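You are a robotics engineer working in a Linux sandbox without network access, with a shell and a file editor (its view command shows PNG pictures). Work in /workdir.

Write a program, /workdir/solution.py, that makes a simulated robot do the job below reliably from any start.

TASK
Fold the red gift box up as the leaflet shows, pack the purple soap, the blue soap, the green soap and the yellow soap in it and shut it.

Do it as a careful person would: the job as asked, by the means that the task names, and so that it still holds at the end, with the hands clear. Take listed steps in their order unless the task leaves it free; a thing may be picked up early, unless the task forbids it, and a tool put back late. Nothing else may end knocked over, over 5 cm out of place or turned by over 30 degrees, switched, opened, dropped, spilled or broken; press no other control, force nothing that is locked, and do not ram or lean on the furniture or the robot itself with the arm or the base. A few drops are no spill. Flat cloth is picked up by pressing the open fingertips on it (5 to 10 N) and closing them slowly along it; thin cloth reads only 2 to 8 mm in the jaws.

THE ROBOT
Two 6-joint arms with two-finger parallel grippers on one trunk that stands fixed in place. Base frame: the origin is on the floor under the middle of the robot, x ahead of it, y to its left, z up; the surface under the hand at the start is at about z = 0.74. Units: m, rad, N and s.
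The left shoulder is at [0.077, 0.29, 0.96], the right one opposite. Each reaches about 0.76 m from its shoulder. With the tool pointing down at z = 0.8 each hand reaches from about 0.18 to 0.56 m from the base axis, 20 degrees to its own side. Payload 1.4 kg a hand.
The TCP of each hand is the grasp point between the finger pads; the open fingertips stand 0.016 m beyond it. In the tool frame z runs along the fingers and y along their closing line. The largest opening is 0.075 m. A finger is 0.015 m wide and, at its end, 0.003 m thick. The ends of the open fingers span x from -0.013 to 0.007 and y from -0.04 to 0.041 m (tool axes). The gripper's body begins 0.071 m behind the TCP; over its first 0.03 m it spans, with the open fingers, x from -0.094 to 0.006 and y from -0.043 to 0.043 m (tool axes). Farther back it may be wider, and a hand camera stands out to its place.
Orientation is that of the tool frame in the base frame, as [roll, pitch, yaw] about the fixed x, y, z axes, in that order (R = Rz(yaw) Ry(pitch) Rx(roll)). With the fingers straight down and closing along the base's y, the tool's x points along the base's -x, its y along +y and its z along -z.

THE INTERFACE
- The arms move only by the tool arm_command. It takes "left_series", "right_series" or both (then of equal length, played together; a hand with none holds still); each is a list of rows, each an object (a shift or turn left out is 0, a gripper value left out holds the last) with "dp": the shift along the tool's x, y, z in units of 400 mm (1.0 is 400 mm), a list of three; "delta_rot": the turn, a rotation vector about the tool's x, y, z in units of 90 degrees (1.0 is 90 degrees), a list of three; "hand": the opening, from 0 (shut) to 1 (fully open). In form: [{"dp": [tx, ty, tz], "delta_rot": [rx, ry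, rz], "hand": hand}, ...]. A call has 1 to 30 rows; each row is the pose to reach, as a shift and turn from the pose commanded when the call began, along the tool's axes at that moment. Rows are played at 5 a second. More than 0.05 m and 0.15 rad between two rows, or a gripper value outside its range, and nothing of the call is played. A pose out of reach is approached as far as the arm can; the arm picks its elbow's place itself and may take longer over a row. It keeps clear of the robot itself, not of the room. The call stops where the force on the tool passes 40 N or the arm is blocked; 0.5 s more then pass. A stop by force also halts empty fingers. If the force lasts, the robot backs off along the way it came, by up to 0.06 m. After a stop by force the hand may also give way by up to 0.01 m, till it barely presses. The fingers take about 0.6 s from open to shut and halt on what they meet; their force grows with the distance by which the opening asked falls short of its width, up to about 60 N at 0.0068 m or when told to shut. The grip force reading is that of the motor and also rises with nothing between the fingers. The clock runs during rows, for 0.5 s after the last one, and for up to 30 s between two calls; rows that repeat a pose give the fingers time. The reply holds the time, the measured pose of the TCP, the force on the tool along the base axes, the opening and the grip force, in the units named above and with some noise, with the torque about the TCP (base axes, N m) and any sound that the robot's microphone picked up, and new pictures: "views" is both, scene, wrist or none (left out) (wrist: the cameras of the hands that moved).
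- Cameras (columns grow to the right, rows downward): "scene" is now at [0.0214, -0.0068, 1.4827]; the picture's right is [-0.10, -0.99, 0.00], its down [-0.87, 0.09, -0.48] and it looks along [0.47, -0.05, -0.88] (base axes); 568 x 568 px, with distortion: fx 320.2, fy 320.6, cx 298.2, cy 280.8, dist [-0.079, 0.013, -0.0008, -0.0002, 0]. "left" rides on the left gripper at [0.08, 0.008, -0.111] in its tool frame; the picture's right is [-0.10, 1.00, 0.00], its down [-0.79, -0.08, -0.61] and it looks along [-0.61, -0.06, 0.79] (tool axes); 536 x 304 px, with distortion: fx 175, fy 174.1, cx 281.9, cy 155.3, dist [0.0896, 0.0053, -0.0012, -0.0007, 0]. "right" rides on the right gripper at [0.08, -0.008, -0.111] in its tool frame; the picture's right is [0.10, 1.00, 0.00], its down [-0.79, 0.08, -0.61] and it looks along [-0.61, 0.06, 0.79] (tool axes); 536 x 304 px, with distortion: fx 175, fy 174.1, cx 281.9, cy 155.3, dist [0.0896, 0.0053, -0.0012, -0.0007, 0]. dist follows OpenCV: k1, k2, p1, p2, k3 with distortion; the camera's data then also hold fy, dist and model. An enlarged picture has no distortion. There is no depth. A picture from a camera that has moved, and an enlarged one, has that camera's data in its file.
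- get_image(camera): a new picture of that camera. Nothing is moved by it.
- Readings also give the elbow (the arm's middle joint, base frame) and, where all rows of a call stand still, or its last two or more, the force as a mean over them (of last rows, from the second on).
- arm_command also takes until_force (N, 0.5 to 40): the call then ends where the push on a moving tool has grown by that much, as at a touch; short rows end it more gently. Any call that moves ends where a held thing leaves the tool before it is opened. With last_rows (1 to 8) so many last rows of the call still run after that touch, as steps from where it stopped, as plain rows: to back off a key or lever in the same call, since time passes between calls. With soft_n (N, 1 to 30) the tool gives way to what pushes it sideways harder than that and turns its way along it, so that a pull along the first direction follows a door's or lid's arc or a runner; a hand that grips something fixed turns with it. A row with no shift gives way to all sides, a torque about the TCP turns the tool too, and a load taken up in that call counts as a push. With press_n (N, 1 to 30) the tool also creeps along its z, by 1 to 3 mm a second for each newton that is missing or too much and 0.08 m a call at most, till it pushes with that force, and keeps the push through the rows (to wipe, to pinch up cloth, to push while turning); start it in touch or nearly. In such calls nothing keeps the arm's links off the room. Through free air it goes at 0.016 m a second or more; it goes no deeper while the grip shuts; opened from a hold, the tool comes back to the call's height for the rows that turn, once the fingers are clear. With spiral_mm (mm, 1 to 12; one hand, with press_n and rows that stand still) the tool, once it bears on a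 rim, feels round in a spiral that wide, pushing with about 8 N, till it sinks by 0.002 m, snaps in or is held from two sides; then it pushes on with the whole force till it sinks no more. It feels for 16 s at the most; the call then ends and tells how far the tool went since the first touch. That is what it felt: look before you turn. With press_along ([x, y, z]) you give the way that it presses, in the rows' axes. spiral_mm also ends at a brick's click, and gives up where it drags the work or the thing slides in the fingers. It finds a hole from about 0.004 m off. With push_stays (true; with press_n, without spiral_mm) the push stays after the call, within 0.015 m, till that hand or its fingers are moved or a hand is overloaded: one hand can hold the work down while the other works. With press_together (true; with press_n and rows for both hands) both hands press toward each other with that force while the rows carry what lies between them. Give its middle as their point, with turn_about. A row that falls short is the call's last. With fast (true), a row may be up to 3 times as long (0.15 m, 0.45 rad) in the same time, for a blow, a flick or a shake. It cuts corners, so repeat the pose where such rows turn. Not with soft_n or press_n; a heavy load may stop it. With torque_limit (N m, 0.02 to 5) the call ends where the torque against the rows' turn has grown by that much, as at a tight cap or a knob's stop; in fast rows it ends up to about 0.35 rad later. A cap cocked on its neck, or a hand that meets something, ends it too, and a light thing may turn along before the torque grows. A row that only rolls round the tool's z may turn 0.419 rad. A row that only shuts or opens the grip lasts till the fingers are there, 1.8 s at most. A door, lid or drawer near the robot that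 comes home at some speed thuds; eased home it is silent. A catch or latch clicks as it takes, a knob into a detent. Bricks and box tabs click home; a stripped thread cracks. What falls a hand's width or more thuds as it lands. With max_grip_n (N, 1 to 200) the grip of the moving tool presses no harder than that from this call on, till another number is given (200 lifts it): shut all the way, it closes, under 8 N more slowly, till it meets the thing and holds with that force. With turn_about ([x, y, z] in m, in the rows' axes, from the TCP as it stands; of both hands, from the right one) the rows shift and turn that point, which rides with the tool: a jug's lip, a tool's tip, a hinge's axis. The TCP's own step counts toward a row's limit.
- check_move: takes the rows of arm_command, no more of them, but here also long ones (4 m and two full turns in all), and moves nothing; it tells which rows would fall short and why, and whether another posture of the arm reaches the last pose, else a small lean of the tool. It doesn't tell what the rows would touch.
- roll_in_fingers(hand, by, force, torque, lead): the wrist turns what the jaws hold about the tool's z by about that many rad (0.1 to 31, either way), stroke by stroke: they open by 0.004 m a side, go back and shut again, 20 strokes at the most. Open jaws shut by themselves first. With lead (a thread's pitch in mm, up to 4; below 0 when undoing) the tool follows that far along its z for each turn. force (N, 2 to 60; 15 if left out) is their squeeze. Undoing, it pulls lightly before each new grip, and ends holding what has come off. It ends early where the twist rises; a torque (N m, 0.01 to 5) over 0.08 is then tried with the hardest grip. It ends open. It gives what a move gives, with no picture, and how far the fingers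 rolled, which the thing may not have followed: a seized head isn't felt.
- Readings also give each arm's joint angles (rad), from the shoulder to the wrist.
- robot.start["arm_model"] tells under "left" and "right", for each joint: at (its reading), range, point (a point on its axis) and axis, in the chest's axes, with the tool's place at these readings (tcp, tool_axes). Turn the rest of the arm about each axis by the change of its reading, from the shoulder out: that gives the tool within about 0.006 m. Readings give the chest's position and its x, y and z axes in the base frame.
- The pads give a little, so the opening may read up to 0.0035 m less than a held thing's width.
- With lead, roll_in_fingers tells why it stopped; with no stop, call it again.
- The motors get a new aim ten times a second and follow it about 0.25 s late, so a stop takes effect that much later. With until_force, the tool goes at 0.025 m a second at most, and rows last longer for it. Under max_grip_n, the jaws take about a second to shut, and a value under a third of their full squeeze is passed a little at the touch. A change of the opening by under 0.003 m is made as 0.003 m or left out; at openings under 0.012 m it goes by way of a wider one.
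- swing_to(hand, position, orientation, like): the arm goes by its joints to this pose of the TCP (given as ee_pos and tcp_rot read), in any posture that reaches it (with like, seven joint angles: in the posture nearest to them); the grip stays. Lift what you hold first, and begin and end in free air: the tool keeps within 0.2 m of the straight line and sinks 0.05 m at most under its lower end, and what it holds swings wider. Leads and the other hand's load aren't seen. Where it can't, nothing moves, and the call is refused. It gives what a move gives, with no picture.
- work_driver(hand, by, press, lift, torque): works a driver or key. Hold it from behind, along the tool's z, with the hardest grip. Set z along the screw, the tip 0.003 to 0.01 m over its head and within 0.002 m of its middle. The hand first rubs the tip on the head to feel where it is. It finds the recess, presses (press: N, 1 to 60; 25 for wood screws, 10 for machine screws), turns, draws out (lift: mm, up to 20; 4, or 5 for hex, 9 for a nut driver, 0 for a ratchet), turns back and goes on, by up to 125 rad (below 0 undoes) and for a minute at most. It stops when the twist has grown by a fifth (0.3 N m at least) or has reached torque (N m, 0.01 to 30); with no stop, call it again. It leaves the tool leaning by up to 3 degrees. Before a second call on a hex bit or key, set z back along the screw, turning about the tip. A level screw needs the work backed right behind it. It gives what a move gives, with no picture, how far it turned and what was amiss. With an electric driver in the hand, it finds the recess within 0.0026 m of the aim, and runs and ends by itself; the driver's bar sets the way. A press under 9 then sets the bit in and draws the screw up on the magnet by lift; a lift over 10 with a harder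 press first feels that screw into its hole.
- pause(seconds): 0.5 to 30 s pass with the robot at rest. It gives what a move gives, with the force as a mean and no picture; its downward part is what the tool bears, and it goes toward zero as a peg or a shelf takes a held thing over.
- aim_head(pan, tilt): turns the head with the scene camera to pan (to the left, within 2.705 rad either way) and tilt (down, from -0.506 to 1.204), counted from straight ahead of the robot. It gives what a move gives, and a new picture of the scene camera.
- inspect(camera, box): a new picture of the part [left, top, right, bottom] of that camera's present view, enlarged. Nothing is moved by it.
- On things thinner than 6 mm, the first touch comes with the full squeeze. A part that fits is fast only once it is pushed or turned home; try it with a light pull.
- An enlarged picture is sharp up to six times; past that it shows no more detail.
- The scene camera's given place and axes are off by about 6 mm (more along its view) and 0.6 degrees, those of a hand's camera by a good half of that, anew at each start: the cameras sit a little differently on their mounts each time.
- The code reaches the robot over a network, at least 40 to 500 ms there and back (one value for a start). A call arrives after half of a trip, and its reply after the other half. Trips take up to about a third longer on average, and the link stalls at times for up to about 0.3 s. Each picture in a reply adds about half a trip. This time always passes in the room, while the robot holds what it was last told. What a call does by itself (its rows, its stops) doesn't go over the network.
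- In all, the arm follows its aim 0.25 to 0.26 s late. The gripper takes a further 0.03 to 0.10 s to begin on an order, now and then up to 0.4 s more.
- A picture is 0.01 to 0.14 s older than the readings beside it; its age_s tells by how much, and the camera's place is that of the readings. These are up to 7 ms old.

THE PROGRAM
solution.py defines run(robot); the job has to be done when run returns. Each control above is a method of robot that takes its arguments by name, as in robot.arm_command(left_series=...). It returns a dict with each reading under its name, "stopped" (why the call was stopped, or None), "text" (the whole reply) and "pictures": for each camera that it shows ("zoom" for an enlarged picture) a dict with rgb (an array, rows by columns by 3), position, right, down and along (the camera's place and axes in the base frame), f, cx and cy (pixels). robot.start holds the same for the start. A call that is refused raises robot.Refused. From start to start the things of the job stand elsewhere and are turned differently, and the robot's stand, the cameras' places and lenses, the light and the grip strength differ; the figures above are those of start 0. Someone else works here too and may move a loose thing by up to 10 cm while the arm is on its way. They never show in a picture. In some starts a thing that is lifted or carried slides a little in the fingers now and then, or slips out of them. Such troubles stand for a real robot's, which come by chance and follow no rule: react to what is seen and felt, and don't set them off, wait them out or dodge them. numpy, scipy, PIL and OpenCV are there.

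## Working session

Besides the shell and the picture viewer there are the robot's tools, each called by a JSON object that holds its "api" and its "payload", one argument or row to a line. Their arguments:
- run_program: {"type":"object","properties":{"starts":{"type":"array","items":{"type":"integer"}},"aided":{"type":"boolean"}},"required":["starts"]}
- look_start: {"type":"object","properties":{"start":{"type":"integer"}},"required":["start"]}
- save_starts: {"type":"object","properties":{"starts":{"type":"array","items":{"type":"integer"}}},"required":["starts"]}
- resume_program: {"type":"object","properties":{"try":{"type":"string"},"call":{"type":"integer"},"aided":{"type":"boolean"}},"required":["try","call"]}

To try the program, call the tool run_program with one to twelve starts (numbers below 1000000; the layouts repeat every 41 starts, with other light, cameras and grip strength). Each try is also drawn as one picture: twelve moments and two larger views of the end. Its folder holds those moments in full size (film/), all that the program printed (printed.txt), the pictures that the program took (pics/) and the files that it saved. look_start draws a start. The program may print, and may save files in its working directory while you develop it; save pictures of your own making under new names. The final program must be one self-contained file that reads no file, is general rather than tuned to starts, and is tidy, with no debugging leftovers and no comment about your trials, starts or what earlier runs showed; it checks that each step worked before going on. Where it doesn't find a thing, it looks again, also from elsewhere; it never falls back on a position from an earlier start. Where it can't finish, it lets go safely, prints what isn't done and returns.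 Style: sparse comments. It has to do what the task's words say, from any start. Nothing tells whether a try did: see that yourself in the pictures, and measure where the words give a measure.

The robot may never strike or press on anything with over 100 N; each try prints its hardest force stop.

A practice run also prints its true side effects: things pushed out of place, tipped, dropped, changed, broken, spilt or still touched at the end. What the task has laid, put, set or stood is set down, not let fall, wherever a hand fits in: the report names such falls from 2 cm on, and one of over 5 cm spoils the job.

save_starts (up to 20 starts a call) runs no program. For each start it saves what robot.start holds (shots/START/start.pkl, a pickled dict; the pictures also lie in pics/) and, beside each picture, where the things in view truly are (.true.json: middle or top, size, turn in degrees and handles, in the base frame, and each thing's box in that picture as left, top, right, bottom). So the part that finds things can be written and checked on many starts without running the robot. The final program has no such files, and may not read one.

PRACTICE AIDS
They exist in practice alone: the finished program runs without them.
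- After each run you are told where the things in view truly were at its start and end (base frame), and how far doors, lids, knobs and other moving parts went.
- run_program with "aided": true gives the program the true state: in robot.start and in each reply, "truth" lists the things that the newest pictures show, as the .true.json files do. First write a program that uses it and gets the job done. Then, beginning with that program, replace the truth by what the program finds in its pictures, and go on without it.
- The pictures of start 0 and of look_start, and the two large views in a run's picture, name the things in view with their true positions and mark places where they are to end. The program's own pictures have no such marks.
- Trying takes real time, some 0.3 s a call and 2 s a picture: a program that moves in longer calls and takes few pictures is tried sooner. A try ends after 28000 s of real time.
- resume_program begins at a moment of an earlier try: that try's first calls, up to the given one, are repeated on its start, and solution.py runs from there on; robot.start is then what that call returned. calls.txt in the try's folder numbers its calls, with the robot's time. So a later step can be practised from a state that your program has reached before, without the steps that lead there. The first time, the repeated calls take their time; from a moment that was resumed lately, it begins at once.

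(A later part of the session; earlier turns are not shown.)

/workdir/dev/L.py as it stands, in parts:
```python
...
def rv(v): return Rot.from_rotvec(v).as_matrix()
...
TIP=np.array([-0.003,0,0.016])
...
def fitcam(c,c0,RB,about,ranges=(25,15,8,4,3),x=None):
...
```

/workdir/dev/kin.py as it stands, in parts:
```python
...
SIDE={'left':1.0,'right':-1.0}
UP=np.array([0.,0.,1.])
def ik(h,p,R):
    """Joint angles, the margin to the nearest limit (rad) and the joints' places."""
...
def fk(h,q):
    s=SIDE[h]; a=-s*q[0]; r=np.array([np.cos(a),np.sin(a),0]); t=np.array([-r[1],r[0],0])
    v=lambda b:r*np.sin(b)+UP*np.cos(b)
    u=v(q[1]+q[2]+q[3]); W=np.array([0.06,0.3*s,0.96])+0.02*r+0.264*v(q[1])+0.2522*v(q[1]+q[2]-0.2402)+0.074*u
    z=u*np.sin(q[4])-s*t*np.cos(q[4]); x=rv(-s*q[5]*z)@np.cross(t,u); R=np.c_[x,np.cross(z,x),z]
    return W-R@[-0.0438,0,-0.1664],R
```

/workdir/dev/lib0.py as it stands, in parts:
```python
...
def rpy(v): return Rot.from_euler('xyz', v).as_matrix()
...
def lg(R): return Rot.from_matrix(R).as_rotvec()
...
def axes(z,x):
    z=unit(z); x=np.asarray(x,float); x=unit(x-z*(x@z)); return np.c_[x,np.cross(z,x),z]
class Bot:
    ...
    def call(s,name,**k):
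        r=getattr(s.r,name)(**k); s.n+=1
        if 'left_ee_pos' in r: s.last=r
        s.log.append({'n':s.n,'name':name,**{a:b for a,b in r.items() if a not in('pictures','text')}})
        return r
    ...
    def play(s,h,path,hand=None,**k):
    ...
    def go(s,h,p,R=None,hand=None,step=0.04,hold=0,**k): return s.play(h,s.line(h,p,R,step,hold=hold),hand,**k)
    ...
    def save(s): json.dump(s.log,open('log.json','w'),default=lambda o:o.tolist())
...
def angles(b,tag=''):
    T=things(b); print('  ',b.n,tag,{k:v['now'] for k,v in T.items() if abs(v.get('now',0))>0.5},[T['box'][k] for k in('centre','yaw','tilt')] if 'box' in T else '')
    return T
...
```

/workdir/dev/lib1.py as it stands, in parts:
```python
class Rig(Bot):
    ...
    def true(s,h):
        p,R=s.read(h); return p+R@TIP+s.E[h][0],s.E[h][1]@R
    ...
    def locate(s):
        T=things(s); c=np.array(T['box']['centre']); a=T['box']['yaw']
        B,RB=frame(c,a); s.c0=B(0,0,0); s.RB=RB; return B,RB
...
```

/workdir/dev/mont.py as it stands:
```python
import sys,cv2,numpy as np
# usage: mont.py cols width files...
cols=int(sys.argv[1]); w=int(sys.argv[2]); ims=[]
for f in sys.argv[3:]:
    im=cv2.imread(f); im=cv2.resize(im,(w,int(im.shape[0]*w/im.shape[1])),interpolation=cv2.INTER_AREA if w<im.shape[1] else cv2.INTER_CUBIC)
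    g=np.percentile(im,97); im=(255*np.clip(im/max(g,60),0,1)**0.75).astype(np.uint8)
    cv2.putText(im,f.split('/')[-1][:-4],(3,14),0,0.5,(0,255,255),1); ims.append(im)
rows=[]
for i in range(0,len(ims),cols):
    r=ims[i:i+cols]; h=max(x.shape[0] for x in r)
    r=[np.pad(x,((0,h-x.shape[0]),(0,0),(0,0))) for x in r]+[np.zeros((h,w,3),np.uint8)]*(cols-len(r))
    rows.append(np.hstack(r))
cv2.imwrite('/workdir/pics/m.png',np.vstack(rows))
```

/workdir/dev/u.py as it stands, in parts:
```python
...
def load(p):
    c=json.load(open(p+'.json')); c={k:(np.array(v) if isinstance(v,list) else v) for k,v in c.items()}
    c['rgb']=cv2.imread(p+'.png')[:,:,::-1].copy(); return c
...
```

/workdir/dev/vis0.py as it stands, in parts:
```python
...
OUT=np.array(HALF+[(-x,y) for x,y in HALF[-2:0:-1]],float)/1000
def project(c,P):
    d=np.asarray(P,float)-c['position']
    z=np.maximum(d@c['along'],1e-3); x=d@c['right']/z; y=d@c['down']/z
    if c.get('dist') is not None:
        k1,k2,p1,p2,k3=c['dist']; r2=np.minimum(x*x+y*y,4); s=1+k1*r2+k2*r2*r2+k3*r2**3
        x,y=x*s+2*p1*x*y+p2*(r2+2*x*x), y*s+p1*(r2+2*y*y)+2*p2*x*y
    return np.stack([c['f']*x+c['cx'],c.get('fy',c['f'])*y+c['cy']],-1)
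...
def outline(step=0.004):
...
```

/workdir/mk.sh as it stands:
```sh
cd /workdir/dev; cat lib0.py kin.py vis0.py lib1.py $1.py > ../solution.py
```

View /workdir/pics/m.png

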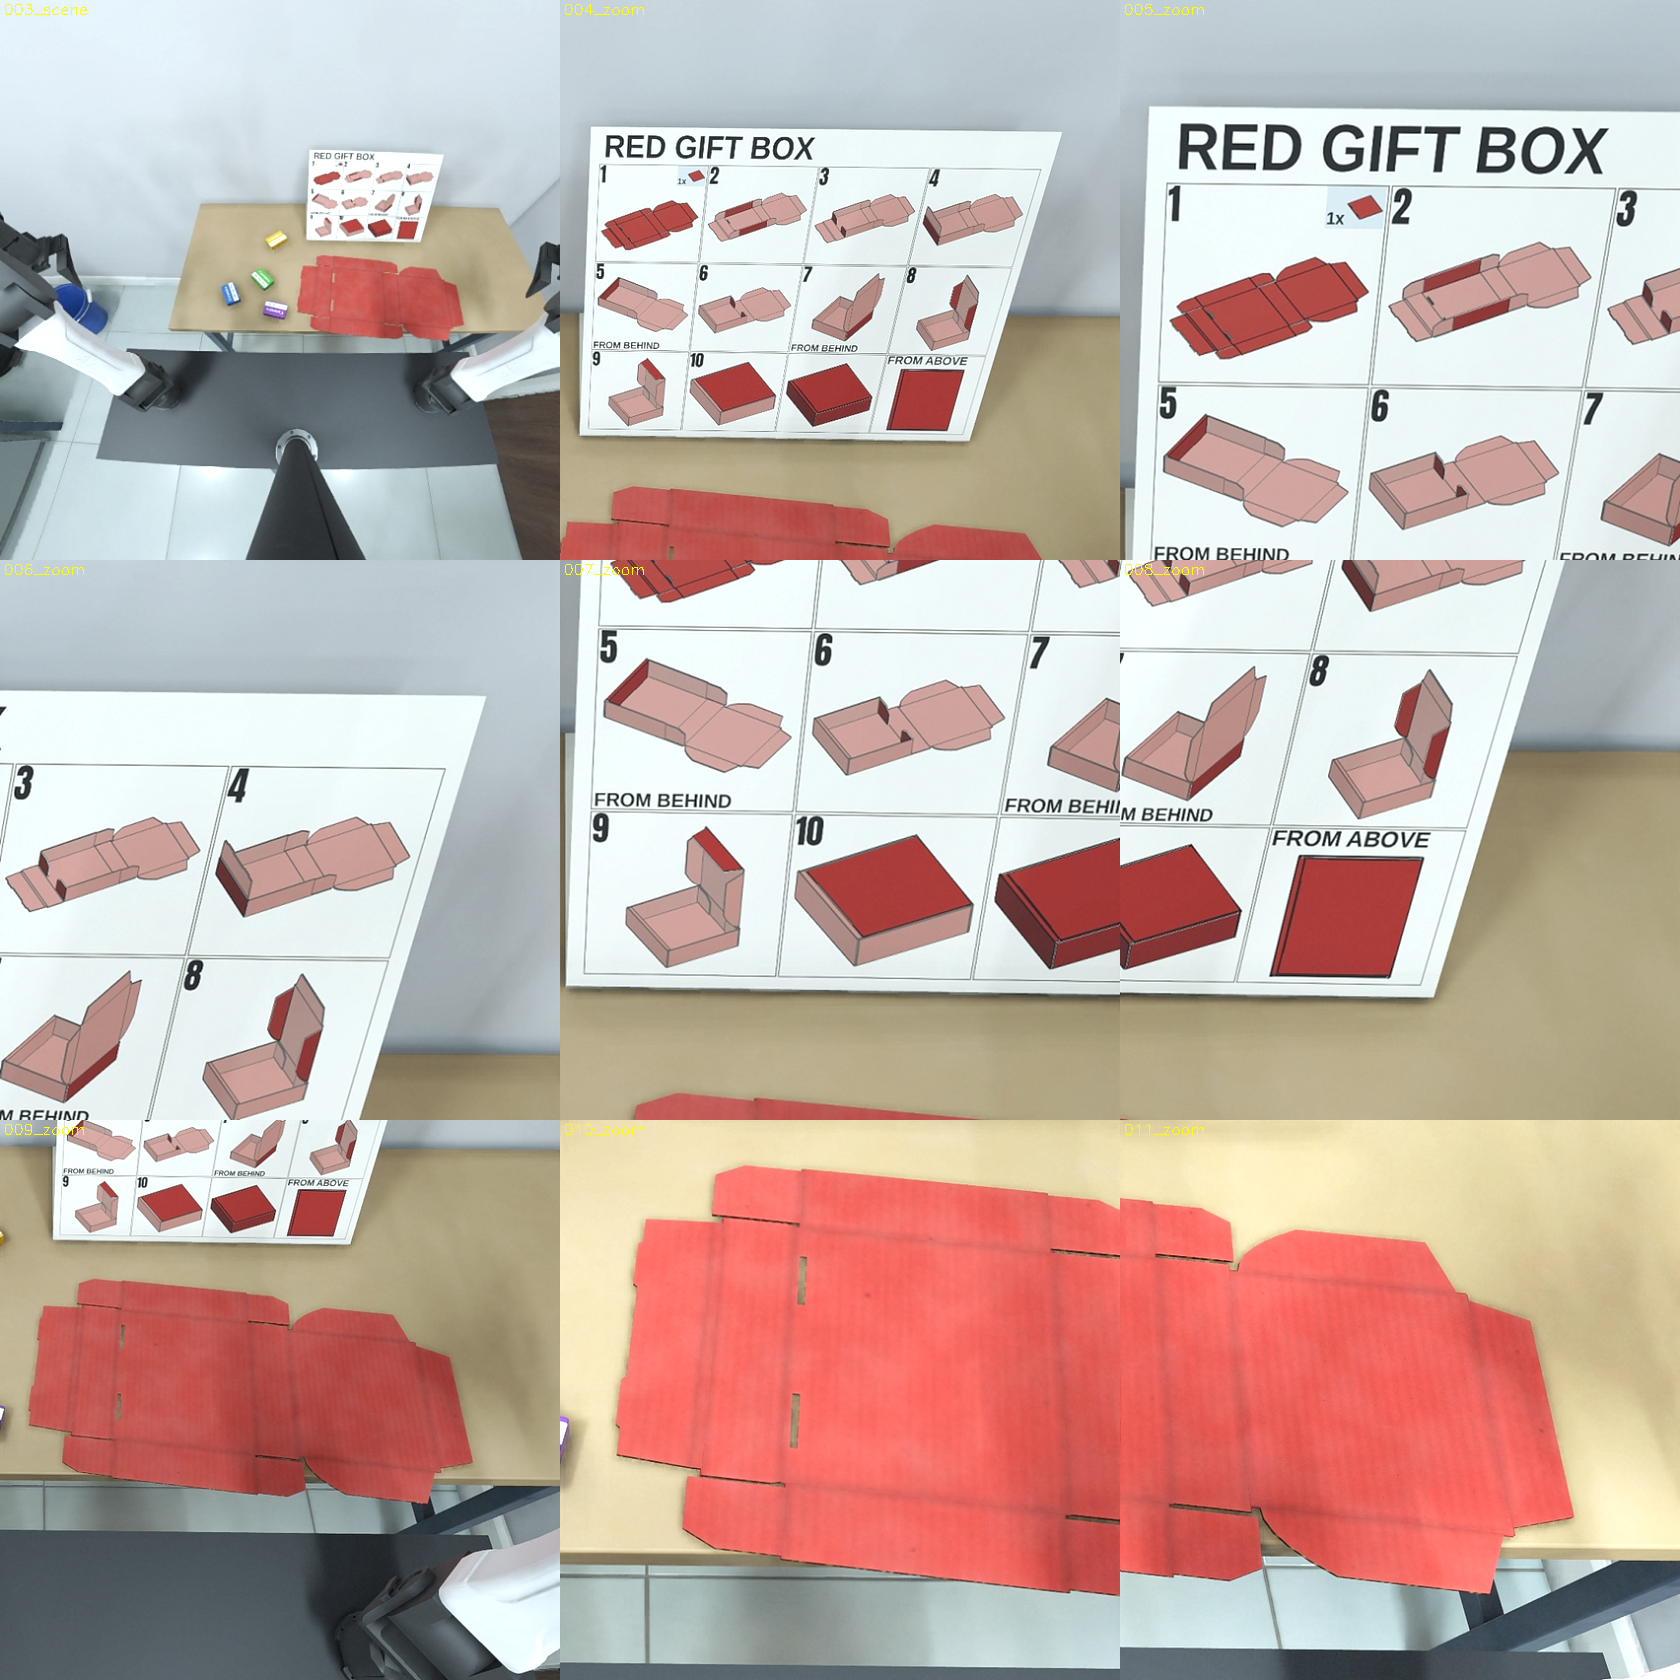

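```bash
cd /workdir && python dev/mont.py 2 640 runs/006_start19/pics/034_zoom.png runs/006_start19/pics/036_zoom.png runs/006_start19/pics/000_right.png runs/006_start19/pics/001_right.png; cat runs/006_start19/pics/034_zoom.json; python - <<'E'
import pickle
d=pickle.load(open('/workdir/shots/0/start.pkl','rb'))
print(d.keys()); print(d['arm_model'])
print({k:(v if k!='rgb' else v.shape) for k,v in d['pictures']['left'].items()})
E
```

```text
{"position": [0.0232, 0.0007, 1.4842], "right": [0.0105, -0.9999, 0.0], "down": [-0.8683, -0.0091, -0.496], "along": [0.496, 0.0052, -0.8683], "f": 705.3, "cx": 105.8, "cy": 430.0, "age_s": 0.052}dict_keys(['stopped', 'text', 'clock', 'left_ee_pos', 'left_tcp_rot', 'left_force', 'left_wrist_torque', 'left_opening', 'left_grip_force', 'left_joint angles', 'left_elbow', 'right_ee_pos', 'right_tcp_rot', 'right_force', 'right_wrist_torque', 'right_opening', 'right_grip_force', 'right_joint angles', 'right_elbow', 'chest position', 'chest axes', 'head pan, tilt', 'pictures', 'arm_model'])
{'left': {'at': [0.5051, 0.21084, 0.0, 1.58371, 1.346, 1.57307, 0.503], 'range': [[-2.58309, 3.01942], [-1.53589, 2.05949], [0.0, 0.0], [0.03491, 3.05433], [-1.53589, 1.53589], [0.03491, 3.10669], [-2.05949, 2.05949]], 'point': [[0.06, 0.3, -0.0409], [0.0775, 0.2903, 0.0], [0.0775, 0.2903, 0.0], [0.1258, 0.2636, 0.2582], [0.3465, 0.1415, 0.2623], [0.3812, 0.1224, 0.1883], [0.3467, 0.1415, 0.153]], 'axis': [[0.0, 0.0, -1.0], [0.484, 0.8751, 0.0], [0.0, 0.0, 0.0], [0.484, 0.8751, 0.0], [0.484, 0.8751, 0.0], [0.8751, -0.484, 0.0011], [-0.002, -0.0014, 1.0]], 'slides': [False, False, False, False, False, False, False], 'tcp': [0.3029, 0.1418, 0.0219], 'tool_axes': [[-1.0, 0.0022, -0.002], [0.0022, 1.0, 0.0014], [0.002, 0.0014, -1.0]]}, 'right': {'at': [0.69796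, 0.1583, 0.0, 1.50308, 1.47917, 1.57202, 0.69482], 'range': [[-2.58309, 3.01942], [-1.53589, 2.05949], [0.0, 0.0], [0.03491, 3.05433], [-1.53589, 1.53589], [0.03491, 3.10669], [-2.05949, 2.05949]], 'point': [[0.06, -0.3, -0.0409], [0.0753, -0.2871, 0.0], [0.0753, -0.2871, 0.0], [0.1072, -0.2604, 0.2607], [0.2983, -0.1001, 0.2983], [0.3286, -0.0747, 0.2243], [0.2984, -0.1001, 0.189]], 'axis': [[0.0, 0.0, 1.0], [-0.6427, 0.7662, 0.0], [0.0, 0.0, 0.0], [-0.6427, 0.7662, 0.0], [-0.6427, 0.7662, 0.0], [-0.7662, -0.6427, -0.001], [0.0015, -0.0003, -1.0]], 'slides': [False, False, False, False, False, False, False], 'tcp': [0.2546, -0.1003, 0.0579], 'tool_axes': [[-1.0, -0.0032, -0.0015], [-0.0032, 1.0, -0.0003], [0.0015, -0.0003, -1.0]]}}
{'position': array([0.2222, 0.1504, 1.0921]), 'right': array([0.1001, 0.995 , 0.003 ]), 'down': array([ 0.786 , -0.081 ,  0.6129]), 'along': array([ 0.61  , -0.059 , -0.7902]), 'f': 175.0, 'cx': 281.9, 'cy': 155.3, 'fy': 174.1, 'dist': array([ 0.0896,  0.0053, -0.0012, -0.0007,  0.    ]), 'model': 'radial', 'age_s': 0.022, 'rgb': (304, 536, 3)}
```

View /workdir/pics/m.png

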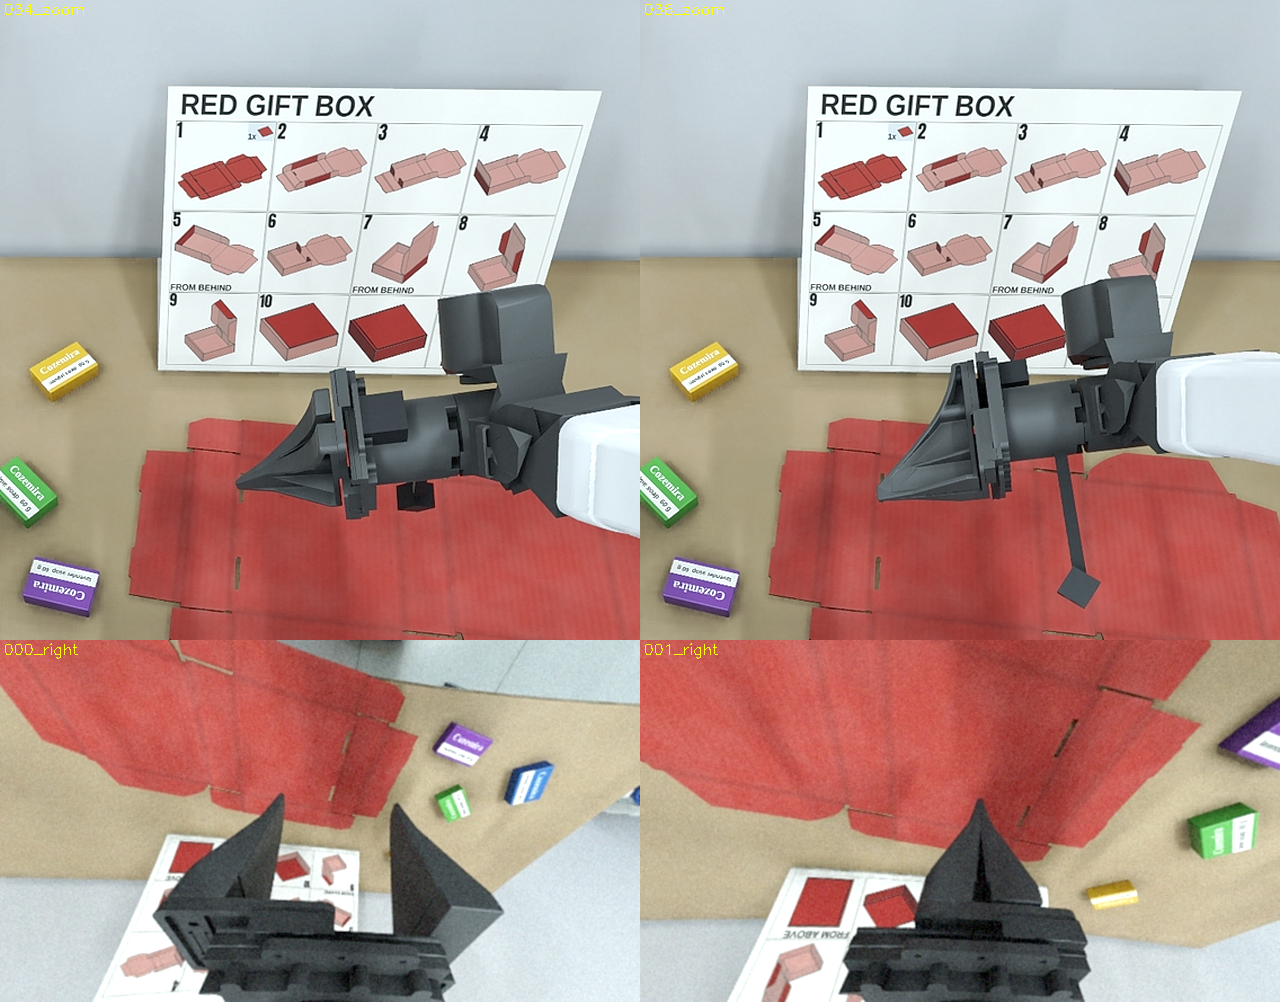

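```bash
cd /workdir && cat > dev/e9.py <<'E'
HP=np.array([[0,0,0.016],[0,0.04,0.016],[0,-0.04,0.016],[0.08,0,-0.111],[-0.094,0.043,-0.071],[-0.094,-0.043,-0.071],[0.006,0.06,-0.06],[0.006,-0.06,-0.06],[-0.044,0,-0.166],[-0.044,0,-0.2]])
def jpath(h,q0,q1):
    for n in range(1,200):
        P=[fk(h,q0+(q1-q0)*t) for t in np.arange(n+1)/n]
        if all(np.linalg.norm(a[0]-b[0])<0.045 and np.linalg.norm(lg(a[1].T@b[1]))<0.14 for a,b in zip(P,P[1:])): return P[1:]
def run(robot):
    b=Rig(robot); rng=np.random.default_rng(1)
    park={h:(np.array([0.2,0.5*SIDE[h],1.02]),axes(-UP,[-0.5,-0.8*SIDE[h],0])) for h in SIDE}
    for h in SIDE: b.play(h,jpath(h,ik(h,*b.cmd[h])[0],ik(h,*park[h])[0]),hand=1)
    B,RB=b.locate(); c=b.call('get_image',camera='scene')['pictures']['scene']
    u=project(c,b.c0+np.c_[OUT,0*OUT[:,0]]@RB.T); m=(u.max(0)+u.min(0))/2; w=(u.max(0)-u.min(0)).max()/2+15
    b.call('inspect',camera='scene',box=[int(m[0]-w),int(m[1]-w),int(m[0]+w),int(m[1]+w)])
    P,N=outline(); P=b.c0+P@RB.T
    for h in SIDE:
        cam=robot.start['pictures'][h]; p0,R0=np.array(robot.start[h+'_ee_pos']),rpy(robot.start[h+'_tcp_rot'])
        Q=[]
        while len(Q)<22:
            p=B(rng.uniform(-60,130),rng.uniform(-170,250),rng.uniform(50,150)); a=rng.uniform(0,6.3); t=rng.uniform(0,0.9); y=rng.uniform(0,6.3)
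            R=axes([np.sin(t)*np.cos(a),np.sin(t)*np.sin(a),-np.cos(t)],[np.cos(y),np.sin(y),0]); q,m,J=ik(h,p,R)
            if m<0.12: continue
            H=np.r_[p+HP@R.T,J[2:]]; Hb=(H-b.c0)@RB
            if Hb[:,0].min()<-100 or H[:,2].min()<0.775 or ((H[:,0]<0.25)&(H[:,2]<1.0)).any(): continue
            T=R@R0.T; k={**cam,'position':p+T@(cam['position']-p0),**{n:T@cam[n] for n in('right','down','along')}}
            u=project(k,P); ok=(u[:,0]>5)&(u[:,0]<530)&(u[:,1]>5)&(u[:,1]<300)&~((u[:,1]>130)&(abs(u[:,0]-280)<140))&((P-k['position'])@k['along']>0.03)
            if ok.mean()<0.3: continue
            Q.append(q)
        q=ik(h,*b.cmd[h])[0]; first=True
        while Q:
            i=int(np.argmin([np.abs(x-q).max() for x in Q])); q1=Q.pop(i)
            if first:
                p,R=fk(h,q1); qq=ik(h,np.r_[p[:2],0.98],R)[0]; b.play(h,jpath(h,q,qq)); q=qq; first=False
            b.play(h,jpath(h,q,q1)+[fk(h,q1)],views='wrist'); b.log[-1]['hand']=h; b.log[-1]['qcmd']=q1; q=ik(h,*b.cmd[h])[0]
        p,R=b.cmd[h]; b.go(h,np.r_[p[:2],0.98]); b.play(h,jpath(h,ik(h,*b.cmd[h])[0],ik(h,*park[h])[0]))
    angles(b); b.save()
E
sh mk.sh e9
```

```text
(no output)
```

{"api": "run_program", "payload": {
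  "starts": [0,4,34],
  "aided": true
}}

```text
start 0: the program crashed; ended at 67 s after 32 calls; force stops 0; side effects: none; picture: runs/018_start0/film.png
truly, at the start (base frame, m): red gift box middle [0.401, -0.169, 0.741], turned 145.0 degrees; soap middle [0.552, 0.159, 0.75], turned -144.0 degrees; red gift box inside top [0.4, -0.17, 0.743], turned 145.0 degrees; soap middle [0.399, 0.144, 0.75], turned 167.0 degrees; soap middle [0.341, 0.048, 0.75], turned -33.0 degrees; soap middle [0.546, 0.067, 0.75], turned -100.0 degrees; red gift box right side middle [0.307, -0.102, 0.741], turned to 0.0 degrees (shut 90.0, open 0.0); red gift box right back ear middle [0.243, -0.192, 0.741], turned to 0.0 degrees (shut 90.0, open 0.0); red gift box right front ear middle [0.372, -0.01, 0.741], turned to -0.0 degrees (shut 90.0, open 0.0); red gift box back wall middle [0.337, -0.259, 0.741], turned to -0.0 degrees (shut 90.0, open 0.0); red gift box right lid wing middle [0.188, -0.287, 0.741], turned to 0.0 degrees (shut 90.0, open 0.0); red gift box front wall middle [0.466, -0.079, 0.741], turned to -0.0 degrees (shut 90.0, open 0.0); red gift box inner wall middle [0.497, -0.035, 0.741], turned to -0.0 degrees (shut 90.0, open 0.0); red gift box wall top middle [0.481, -0.056, 0.741], turned to -0.0 degrees (shut 90.0, open 0.0); red gift box lid middle [0.276, -0.345, 0.741], turned to 0.0 degrees (shut 90.0, open 0.0); red gift box left side middle [0.496, -0.236, 0.741], turned to 0.0 degrees (shut 90.0, open 0.0)
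truly, at the end (base frame, m): red gift box middle [0.401, -0.169, 0.741], turned 145.0 degrees; soap middle [0.552, 0.159, 0.75], turned -144.0 degrees; red gift box inside top [0.4, -0.17, 0.743], turned 145.0 degrees; soap middle [0.399, 0.144, 0.75], turned 167.0 degrees; soap middle [0.341, 0.048, 0.75], turned -33.0 degrees; soap middle [0.546, 0.067, 0.75], turned -100.0 degrees; red gift box lid flap middle [0.217, -0.428, 0.741], turned to 0.0 degrees (shut 90.0, open 0.0); red gift box lid middle [0.276, -0.345, 0.741], turned to 0.0 degrees (shut 90.0, open 0.0); red gift box left lid wing middle [0.36, -0.409, 0.741], turned to 0.0 degrees (shut 90.0, open 0.0); red gift box right lid wing middle [0.188, -0.287, 0.741], turned to 0.0 degrees (shut 90.0, open 0.0); red gift box back wall middle [0.337, -0.259, 0.741], turned to -0.0 degrees (shut 90.0, open 0.0); red gift box left back ear middle [0.432, -0.326, 0.741], turned to 0.0 degrees (shut 90.0, open 0.0); red gift box right back ear middle [0.243, -0.192, 0.741], turned to 0.0 degrees (shut 90.0, open 0.0); red gift box left side middle [0.496, -0.236, 0.741], turned to 0.0 degrees (shut 90.0, open 0.0)
truly, parts that move: red gift box right side turns from 90 (shut) to 0 (open) degrees: 0 at the start, 0 to 0 on the way, 0 at the end; red gift box right back ear turns from 90 (shut) to 0 (open) degrees: 0 at the start, 0 to 0 on the way, 0 at the end; red gift box right front ear turns from 90 (shut) to 0 (open) degrees: -0 at the start, -0 to -0 on the way, -0 at the end; red gift box back wall turns from 90 (shut) to 0 (open) degrees: -0 at the start, -0 to -0 on the way, -0 at the end; red gift box right lid wing turns from 90 (shut) to 0 (open) degrees: 0 at the start, 0 to 0 on the way,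 0 at the end; red gift box front wall turns from 90 (shut) to 0 (open) degrees: -0 at the start, -0 to -0 on the way, -0 at the end; red gift box inner wall turns from 90 (shut) to 0 (open) degrees: -0 at the start, -0 to -0 on the way, -0 at the end; red gift box wall top turns from 90 (shut) to 0 (open) degrees: -0 at the start, -0 to -0 on the way, -0 at the end
   ! 31 right hand out of reach, approached as far as the arm can: row 2 (row 2: joint 4 at its end (1 is at the shoulder); short by 0.027 m and 0.052 rad)
Traceback (most recent call last):
  File "solution.py", line 198, in run
    b.play(h,jpath(h,q,q1)+[fk(h,q1)],views='wrist'); b.log[-1]['hand']=h; b.log[-1]['qcmd']=q1; q=ik(h,*b.cmd[h])[0]
    ~~~~~~^^^^^^^^^^^^^^^^^^^^^^^^^^^^^^^^^^^^^^^^^^
  File "solution.py", line 33, in play
    r=s.call('arm_command',**{h+'_series':s.rows(h,part,hand)},**k)
  File "solution.py", line 15, in call
    r=getattr(s.r,name)(**k); s.n+=1
Refused: row 1 steps farther than a row can; nothing moved

start 4: the program crashed; ended at 10 s after 7 calls; force stops 0; side effects: none; picture: runs/018_start4/film.png
truly, at the start (base frame, m): red gift box middle [0.257, -0.073, 0.741], turned 144.0 degrees; soap middle [0.489, 0.233, 0.75], turned 8.0 degrees; red gift box inside top [0.256, -0.074, 0.743], turned 144.0 degrees; soap middle [0.685, 0.133, 0.75], turned 94.0 degrees; soap middle [0.411, 0.116, 0.75], turned 142.0 degrees; soap middle [0.547, 0.054, 0.75], turned 4.0 degrees; red gift box back wall middle [0.193, -0.163, 0.741], turned to -0.0 degrees (shut 90.0, open 0.0); red gift box left side middle [0.351, -0.14, 0.741], turned to 0.0 degrees (shut 90.0, open 0.0); red gift box right front ear middle [0.23, 0.086, 0.741], turned to -0.0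 degrees (shut 90.0, open 0.0); red gift box right side middle [0.164, -0.005, 0.741], turned to 0.0 degrees (shut 90.0, open 0.0); red gift box front wall middle [0.322, 0.017, 0.741], turned to -0.0 degrees (shut 90.0, open 0.0); red gift box inner wall middle [0.354, 0.061, 0.741], turned to 0.0 degrees (shut 90.0, open 0.0); red gift box wall top middle [0.338, 0.039, 0.741], turned to -0.0 degrees (shut 90.0, open 0.0); red gift box left back ear middle [0.286, -0.23, 0.741], turned to 0.0 degrees (shut 90.0, open 0.0); red gift box left front ear middle [0.417, -0.049, 0.741], turned to -0.0 degrees (shut 90.0, open 0.0); red gift box lid middle [0.131, -0.248, 0.741], turned to 0.0 degrees (shut 90.0, open 0.0)
truly, at the end (base frame, m): red gift box middle [0.257, -0.073, 0.741], turned 144.0 degrees; soap middle [0.489, 0.233, 0.75], turned 8.0 degrees; red gift box inside top [0.256, -0.074, 0.743], turned 144.0 degrees; soap middle [0.685, 0.133, 0.75], turned 94.0 degrees; soap middle [0.411, 0.116, 0.75], turned 142.0 degrees; soap middle [0.547, 0.054, 0.75], turned 4.0 degrees; red gift box left lid wing middle [0.215, -0.312, 0.741], turned to 0.0 degrees (shut 90.0, open 0.0); gift box leaflet middle [0.432, -0.326, 0.875], turned -135.0 degrees; red gift box lid middle [0.131, -0.248, 0.741], turned to 0.0 degrees (shut 90.0, open 0.0); red gift box left back ear middle [0.286, -0.23, 0.741], turned to 0.0 degrees (shut 90.0, open 0.0); red gift box right front ear middle [0.23, 0.086, 0.741], turned to -0.0 degrees (shut 90.0, open 0.0); red gift box inner wall middle [0.354, 0.061, 0.741], turned to 0.0 degrees (shut 90.0, open 0.0); red gift box back wall middle [0.193, -0.163, 0.741], turned to -0.0 degrees (shut 90.0, open 0.0); red gift box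 wall top middle [0.338, 0.039, 0.741], turned to -0.0 degrees (shut 90.0, open 0.0)
truly, parts that move: red gift box back wall turns from 90 (shut) to 0 (open) degrees: -0 at the start, -0 to -0 on the way, -0 at the end; red gift box left side turns from 90 (shut) to 0 (open) degrees: 0 at the start, 0 to 0 on the way, 0 at the end; red gift box right front ear turns from 90 (shut) to 0 (open) degrees: -0 at the start, -0 to -0 on the way, -0 at the end; red gift box right side turns from 90 (shut) to 0 (open) degrees: 0 at the start, 0 to 0 on the way, 0 at the end; red gift box front wall turns from 90 (shut) to 0 (open) degrees: -0 at the start, -0 to -0 on the way, -0 at the end; red gift box inner wall turns from 90 (shut) to 0 (open) degrees: 0 at the start, 0 to 0 on the way, 0 at the end; red gift box wall top turns from 90 (shut) to 0 (open) degrees: -0 at the start, -0 to -0 on the way, -0 at the end; red gift box left back ear turns from 90 (shut) to 0 (open) degrees: 0 at the start, 0 to 0 on the way, 0 at the end
   ! 6 left hand out of reach, approached as far as the arm can: row 5 (row 5: joint 4 at its end (1 is at the shoulder); short by 0.03 m and 0.07 rad)
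Traceback (most recent call last):
  File "solution.py", line 198, in run
    b.play(h,jpath(h,q,q1)+[fk(h,q1)],views='wrist'); b.log[-1]['hand']=h; b.log[-1]['qcmd']=q1; q=ik(h,*b.cmd[h])[0]
    ~~~~~~^^^^^^^^^^^^^^^^^^^^^^^^^^^^^^^^^^^^^^^^^^
  File "solution.py", line 33, in play
    r=s.call('arm_command',**{h+'_series':s.rows(h,part,hand)},**k)
  File "solution.py", line 15, in call
    r=getattr(s.r,name)(**k); s.n+=1
Refused: row 1 steps farther than a row can; nothing moved

start 34: the program crashed; ended at 66 s after 32 calls; force stops 0; side effects: none; picture: runs/018_start34/film.png
truly, at the start (base frame, m): red gift box middle [0.42, -0.153, 0.741], turned 137.0 degrees; soap middle [0.598, 0.009, 0.75], turned 35.0 degrees; red gift box inside top [0.419, -0.155, 0.743], turned 137.0 degrees; soap middle [0.588, 0.118, 0.75], turned 23.0 degrees; soap middle [0.694, -0.038, 0.75], turned -5.0 degrees; soap middle [0.75, 0.084, 0.75], turned -105.0 degrees; red gift box back wall middle [0.344, -0.234, 0.741], turned to -0.0 degrees (shut 90.0, open 0.0); red gift box right back ear middle [0.26, -0.155, 0.741], turned to 0.0 degrees (shut 90.0, open 0.0); red gift box right side middle [0.335, -0.074, 0.741], turned to 0.0 degrees (shut 90.0, open 0.0); red gift box left back ear middle [0.429, -0.313, 0.741], turned to 0.0 degrees (shut 90.0, open 0.0); red gift box lid middle [0.272, -0.311, 0.741], turned to 0.0 degrees (shut 90.0, open 0.0); red gift box left side middle [0.504, -0.232, 0.741], turned to 0.0 degrees (shut 90.0, open 0.0); red gift box right lid wing middle [0.193, -0.242, 0.741], turned to 0.0 degrees (shut 90.0, open 0.0); red gift box front wall middle [0.495, -0.072, 0.741], turned to -0.0 degrees (shut 90.0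, open 0.0); red gift box right front ear middle [0.412, 0.008, 0.741], turned to -0.0 degrees (shut 90.0, open 0.0); red gift box wall top middle [0.514, -0.052, 0.741], turned to -0.0 degrees (shut 90.0, open 0.0)
truly, at the end (base frame, m): red gift box middle [0.42, -0.153, 0.741], turned 137.0 degrees; soap middle [0.598, 0.009, 0.75], turned 35.0 degrees; red gift box inside top [0.419, -0.155, 0.743], turned 137.0 degrees; soap middle [0.588, 0.118, 0.75], turned 23.0 degrees; soap middle [0.694, -0.038, 0.75], turned -5.0 degrees; soap middle [0.75, 0.084, 0.75], turned -105.0 degrees; red gift box lid flap middle [0.203, -0.385, 0.741], turned to 0.0 degrees (shut 90.0, open 0.0); red gift box left lid wing middle [0.347, -0.386, 0.741], turned to 0.0 degrees (shut 90.0, open 0.0); red gift box lid middle [0.272, -0.311, 0.741], turned to 0.0 degrees (shut 90.0, open 0.0); gift box leaflet middle [0.53, -0.441, 0.875], turned -136.0 degrees; red gift box right lid wing middle [0.193, -0.242, 0.741], turned to 0.0 degrees (shut 90.0, open 0.0); red gift box left back ear middle [0.429, -0.313, 0.741], turned to 0.0 degrees (shut 90.0, open 0.0); red gift box back wall middle [0.344, -0.234, 0.741], turned to -0.0 degrees (shut 90.0, open 0.0); red gift box right back ear middle [0.26, -0.155, 0.741], turned to 0.0 degrees (shut 90.0, open 0.0); red gift box left side middle [0.504, -0.232, 0.741], turned to 0.0 degrees (shut 90.0, open 0.0)
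truly, parts that move: red gift box back wall turns from 90 (shut) to 0 (open) degrees: -0 at the start, -0 to -0 on the way, -0 at the end; red gift box right back ear turns from 90 (shut) to 0 (open) degrees: 0 at the start, 0 to 0 on the way, 0 at the end; red gift box right side turns from 90 (shut) to 0 (open) degrees: 0 at the start, 0 to 0 on the way, 0 at the end; red gift box left back ear turns from 90 (shut) to 0 (open) degrees: 0 at the start, 0 to 0 on the way, 0 at the end; red gift box lid turns from 90 (shut) to 0 (open) degrees: 0 at the start, 0 to 0 on the way, 0 at the end; red gift box left side turns from 90 (shut) to 0 (open) degrees: 0 at the start, 0 to 0 on the way, 0 at the end; red gift box right lid wing turns from 90 (shut) to 0 (open) degrees: 0 at the start, 0 to 0 on the way, 0 at the end; red gift box front wall turns from 90 (shut) to 0 (open) degrees: -0 at the start, -0 to -0 on the way, -0 at the end
   ! 31 right hand out of reach, approached as far as the arm can: row 2 (row 2: joint 4 at its end (1 is at the shoulder); short by 0.012 m and 0.017 rad)
Traceback (most recent call last):
  File "solution.py", line 198, in run
    b.play(h,jpath(h,q,q1)+[fk(h,q1)],views='wrist'); b.log[-1]['hand']=h; b.log[-1]['qcmd']=q1; q=ik(h,*b.cmd[h])[0]
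    ~~~~~~^^^^^^^^^^^^^^^^^^^^^^^^^^^^^^^^^^^^^^^^^^
  File "solution.py", line 33, in play
    r=s.call('arm_command',**{h+'_series':s.rows(h,part,hand)},**k)
  File "solution.py", line 15, in call
    r=getattr(s.r,name)(**k); s.n+=1
Refused: row 1 steps farther than a row can; nothing moved
```

```bash
cd /workdir && cat dev/u.py; ls runs/018_start0/pics | grep png | tr '\n' ' '; cat runs/018_start0/pics/010_left.json; cat > dev/t3.py <<'E'
import sys,glob,pickle; sys.path.insert(0,'dev')
from L import *
from u import load
def redness(c):
    im=cv2.GaussianBlur(c['rgb'].astype(np.float32),(0,0),0.7); return np.log((im[...,0]+8)/(im[...,1]+8)),im
def multi(c,c0,RB,about):
    best=None
    for dx in ([0,0,0],[0.06,0,0],[-0.06,0,0],[0,0.06,0],[0,-0.06,0]):
        w=dx[0]*c['right']+dx[1]*c['down']; x0=np.r_[np.cross(w,about-c['position']),w]
        r=fitcam(c,c0,RB,about,x=x0,ranges=(14,10,6,4,3))
        if best is None or r[1]>best[1]: best=r
    return best
out={}
for run in sys.argv[1:]:
    S=int(run.split('start')[1]); st=pickle.load(open(f'shots/{S}/start.pkl','rb'))
    T=[t for t in json.load(open(f'shots/{S}/pics/000_scene.true.json'))['things'] if t['name']=='red gift box'][0]
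    c0=np.r_[np.array(T['centre'][:2])+0.0,0.74]; RB=rv([0,0,np.radians(T['yaw'])])
    for h in SIDE:
        k=st['pictures'][h]; p0,R0=np.array(st[h+'_ee_pos']),rpy(st[h+'_tcp_rot'])
        C0=R0.T@np.c_[k['right'],k['down'],k['along']]; t0=R0.T@(k['position']-p0)
        D=[]
        for f in sorted(glob.glob(f'{run}/pics/*_{h}.png')):
            c=load(f[:-4]); R=Rot.from_matrix(np.c_[c['right'],c['down'],c['along']]@C0.T).as_matrix(); p=c['position']-R@t0
            x,n,m,e,P=multi(c,c0,RB,p+R@TIP); q=ik(h,p,R)[0]
            print(f[-12:-4],np.round(q,2),np.round(x[:3]*1000,1),np.round(np.degrees(x[3:]),1),n,len(e),round(m,2))
            D.append(dict(q=q,p=p,R=R,x=x,n=n,m=m,ne=len(e)))
        out[S,h]=dict(D=D,t0=t0,C0=C0,c0=c0)
    pickle.dump({k:v for k,v in out.items() if k[0]==S},open(f'{run}/cal.pkl','wb'))
E
time python dev/t3.py runs/018_start0 runs/018_start34
```

```text
import json,cv2,numpy as np
def load(p):
    c=json.load(open(p+'.json')); c={k:(np.array(v) if isinstance(v,list) else v) for k,v in c.items()}
    c['rgb']=cv2.imread(p+'.png')[:,:,::-1].copy(); return c
def project(c,P):
    d=np.asarray(P,float)-c['position']
    z=d@c['along']; x=d@c['right']/z; y=d@c['down']/z
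    if c.get('dist') is not None:
        k1,k2,p1,p2,k3=c['dist']; r2=x*x+y*y; s=1+k1*r2+k2*r2*r2+k3*r2**3
        x,y=x*s+2*p1*x*y+p2*(r2+2*x*x), y*s+p1*(r2+2*y*y)+2*p2*x*y
    return np.stack([c['f']*x+c['cx'],c.get('fy',c['f'])*y+c['cy']],-1)
000_left.png 000_right.png 000_scene.png 004_scene.png 005_scene.png 006_zoom.png 008_left.png 010_left.png 011_left.png 012_left.png 014_left.png 015_left.png 016_left.png 018_left.png 019_left.png 020_left.png 021_left.png 023_left.png 024_left.png 025_left.png 027_left.png 028_left.png 029_left.png 031_left.png 032_left.png 033_left.png 035_left.png 037_left.png {"position": [0.3607, 0.0931, 0.8642], "right": [0.8789, 0.393, -0.2703], "down": [0.3054, -0.0285, 0.9518], "along": [0.3663, -0.9191, -0.1452], "f": 175.0, "cx": 281.9, "cy": 155.3, "fy": 174.1, "dist": [0.0896, 0.0053, -0.0012, -0.0007, 0], "model": "radial", "age_s": 0.024}000_left [0.51 0.21 1.58 1.35 1.57 0.5 ] [-6.1 -5.2  2.8] [ 0.9 -1.9  2.3] 171 189 0.19
008_left [0.55 0.63 1.67 0.37 0.88 0.47] [-2.8 -1.5  1.3] [ 1.2 -0.   2.4] 198 207 0.12
010_left [ 0.59  0.61  1.75  0.18  1.01 -0.17] [-3.3  0.8  0.4] [ 0.7 -0.1  2.4] 241 253 0.15
011_left [ 0.78  0.63  1.67  0.28  1.03 -0.63] [-2.9  2.8 -0.7] [ 0.9 -0.4  2.5] 207 209 0.1
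012_left [ 0.98  0.85  1.2   0.38  1.33 -0.25] [-6.1  1.6 -0.7] [ 0.5 -0.5  2.6] 185 193 0.14
014_left [0.8  1.08 0.96 0.57 1.   0.11] [-0.1  0.7 -2.1] [ 1.1 -0.2  1.9] 146 148 0.11
015_left [0.89 1.16 0.7  0.69 1.47 0.43] [-4.4 -1.4 -0.6] [ 0.3 -0.7  2.7] 146 157 0.09
016_left [1.03 0.85 1.01 0.98 1.65 0.14] [-5.8 -2.4 -1.4] [ 0.1 -1.5  2.4] 260 266 0.18
018_left [0.89 1.09 0.84 1.2  1.58 0.07] [-2.6 -2.6 -0.1] [ 0.8 -2.   2.4] 201 210 0.23
019_left [ 0.93  1.08  0.81  1.21  1.64 -0.14] [-3.3 -2.3  0.5] [ 0.5 -2.   2.5] 238 255 0.21
020_left [ 0.73  1.02  0.9   1.29  1.53 -0.32] [-3.9 -2.3  3.7] [ 1.3 -2.2  2.4] 183 189 0.16
021_left [ 0.63  1.08  0.78  1.31  0.85 -0.02] [-4.3 -1.9 -1.1] [ 1.8 -1.1  1.5] 264 273 0.2
023_left [0.78 0.69 1.37 0.65 1.72 0.91] [-2.4 -3.4  2.2] [ 0.1 -0.8  2.7] 145 146 0.1
024_left [0.94 0.74 1.25 0.74 1.85 0.6 ] [-5.1 -3.9  0.6] [-0.4 -1.4  2.1] 181 186 0.1
025_left [0.99 0.96 1.2  0.4  2.03 0.62] [-0.9  3.5 -0.4] [-1.4 -1.2  0.8] 138 146 0.12
027_left [0.78 0.83 1.28 0.61 1.91 1.26] [-2.9 -3.6  2.7] [-0.2 -1.   2.5] 114 116 0.11
028_left [0.87 1.06 0.85 1.06 1.34 0.98] [-0.3 -1.5 -1.8] [ 0.8 -1.5  2.3] 171 179 0.17
029_left [0.63 1.02 1.13 0.71 0.94 1.18] [-0.2 -1.7 -0.4] [ 1.5 -0.1  2.2] 133 144 0.13
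031_left [0.59 0.69 1.64 0.24 0.86 1.3 ] [-3.1 -2.3 -0.3] [0.8 0.  1.9] 172 177 0.11
032_left [ 0.85  0.66  1.86 -0.13  1.17  1.76] [-1.  -0.5 -0.9] [ 0.  -0.2  2. ] 168 187 0.18
033_left [0.58 0.92 1.21 1.28 0.89 1.38] [-0.1 -1.3 -5. ] [ 1.1 -1.5  1.4] 200 220 0.17
035_left [ 0.76  0.35  2.14  0.01  1.5  -1.47] [-4.6  2.2  1.4] [-0.3 -0.8  2.8] 194 200 0.14
037_left [ 0.92  0.61  1.71  0.61  1.95 -1.72] [-5.   0.2  4.5] [-0.2 -2.3  2.5] 214 223 0.18
00_right [0.7  0.16 1.5  1.48 1.57 0.69] [-6.1  1.6 -0.1] [-0.2 -0.7  1.2] 284 289 0.16
000_left [-0.54  0.07  1.68  1.38  1.58 -0.54] [ 3.6 -9.  -1.6] [-2.8  2.5  1. ] 174 174 0.1
008_left [0.46 0.71 1.52 0.51 0.85 0.38] [ 6.8  5.2 -7.4] [2.3 3.6 1.1] 199 208 0.09
010_left [0.76 1.09 0.95 0.58 0.98 0.08] [  4.8   7.9 -11.4] [3.7 3.  1.3] 150 151 0.11
011_left [ 0.93  0.81  1.27  0.36  1.3  -0.28] [  7.8  12.5 -16.5] [3.7 2.5 0.6] 201 212 0.13
012_left [ 0.52  0.69  1.6   0.28  0.97 -0.25] [ 3.8  6.  -8.9] [2.3 3.8 0.9] 269 272 0.18
014_left [ 0.7   0.67  1.61  0.35  0.99 -0.71] [  2.3   8.3 -10.8] [2.8 3.4 0.7] 250 256 0.15
015_left [ 0.95  1.03  0.94  1.12  1.58 -0.01] [ 8.9 13.5 -6.1] [3.6 1.9 0.8] 225 241 0.17
016_left [ 0.81  1.14  0.74  1.25  1.58 -0.02] [ 5.8 12.6 -4.8] [3.2 1.9 1. ] 170 197 0.23
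018_left [ 0.85  1.11  0.77  1.22  1.64 -0.21] [ 6.  13.4 -6. ] [3.1 2.2 1.1] 234 255 0.2
019_left [0.96 0.8  1.08 0.95 1.64 0.06] [  7.1  12.6 -10.7] [3.8 1.8 0.6] 272 283 0.14
020_left [0.89 0.76 1.41 0.67 1.77 0.18] [ 8.1 13.2 -9.2] [3.4 2.2 0.6] 188 199 0.13
021_left [0.87 0.76 1.22 0.73 1.82 0.53] [  8.7  13.  -11.7] [3.4 2.2 0.3] 158 169 0.11
023_left [0.71 0.76 1.25 0.7  1.69 0.85] [  7.6  13.4 -10.6] [3.3 3.  0.8] 131 138 0.08
024_left [0.95 0.97 1.18 0.4  2.01 0.59] [ 13.3  15.4 -14.3] [3.6 2.  0.5] 130 133 0.11
025_left [0.86 1.15 0.71 0.69 1.46 0.41] [  6.   12.9 -15.5] [3.7 2.2 1. ] 133 143 0.11
027_left [0.87 1.03 0.87 1.25 1.57 0.49] [ 9.  14.5 -5.3] [3.8 2.  1.1] 151 172 0.17
028_left [0.87 1.14 0.67 1.3  1.53 0.64] [ 8.4 16.4 -7.9] [3.5 1.5 0.7] 157 167 0.15
029_left [0.53 0.76 1.5  0.35 0.83 1.22] [  9.7   8.1 -13.6] [2.9 3.8 0.8] 160 170 0.12
031_left [ 0.98  0.73  1.55  0.07  2.02 -0.12] [ 11.1  11.7 -16.3] [3.4 1.8 0.4] 153 155 0.1
032_left [ 1.08  1.08  0.93  1.22  1.96 -1.35] [ 8.5 14.8 -6.8] [4.3 2.5 0.9] 90 93 0.11
034_left [ 0.82  0.67  1.62  0.61  1.93 -1.82] [  1.5  14.  -13.9] [2.9 3.  0.6] 184 194 0.16
035_left [ 0.93  0.56  1.91  0.27  1.67 -1.88] [  3.3  14.5 -14.6] [4.  3.2 0.5] 177 184 0.13
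036_left [ 1.07  0.96  1.43  0.22  2.28 -1.54] [ 12.4  11.5 -16.8] [4.  2.5 0.2] 152 157 0.14
00_right [0.35 0.34 1.54 1.26 1.57 0.35] [-5.9 -0.5  0.9] [ 0.6 -0.   1.2] 224 231 0.12
numpy/_core/fromnumeric.py:3860: RuntimeWarning: Mean of empty slice.
  return _methods._mean(a, axis=axis, dtype=dtype,
numpy/_core/_methods.py:144: RuntimeWarning: invalid value encountered in scalar divide
  ret = ret.dtype.type(ret / rcount)

real	0m13.537s
user	0m13.413s
sys	0m0.276s
```

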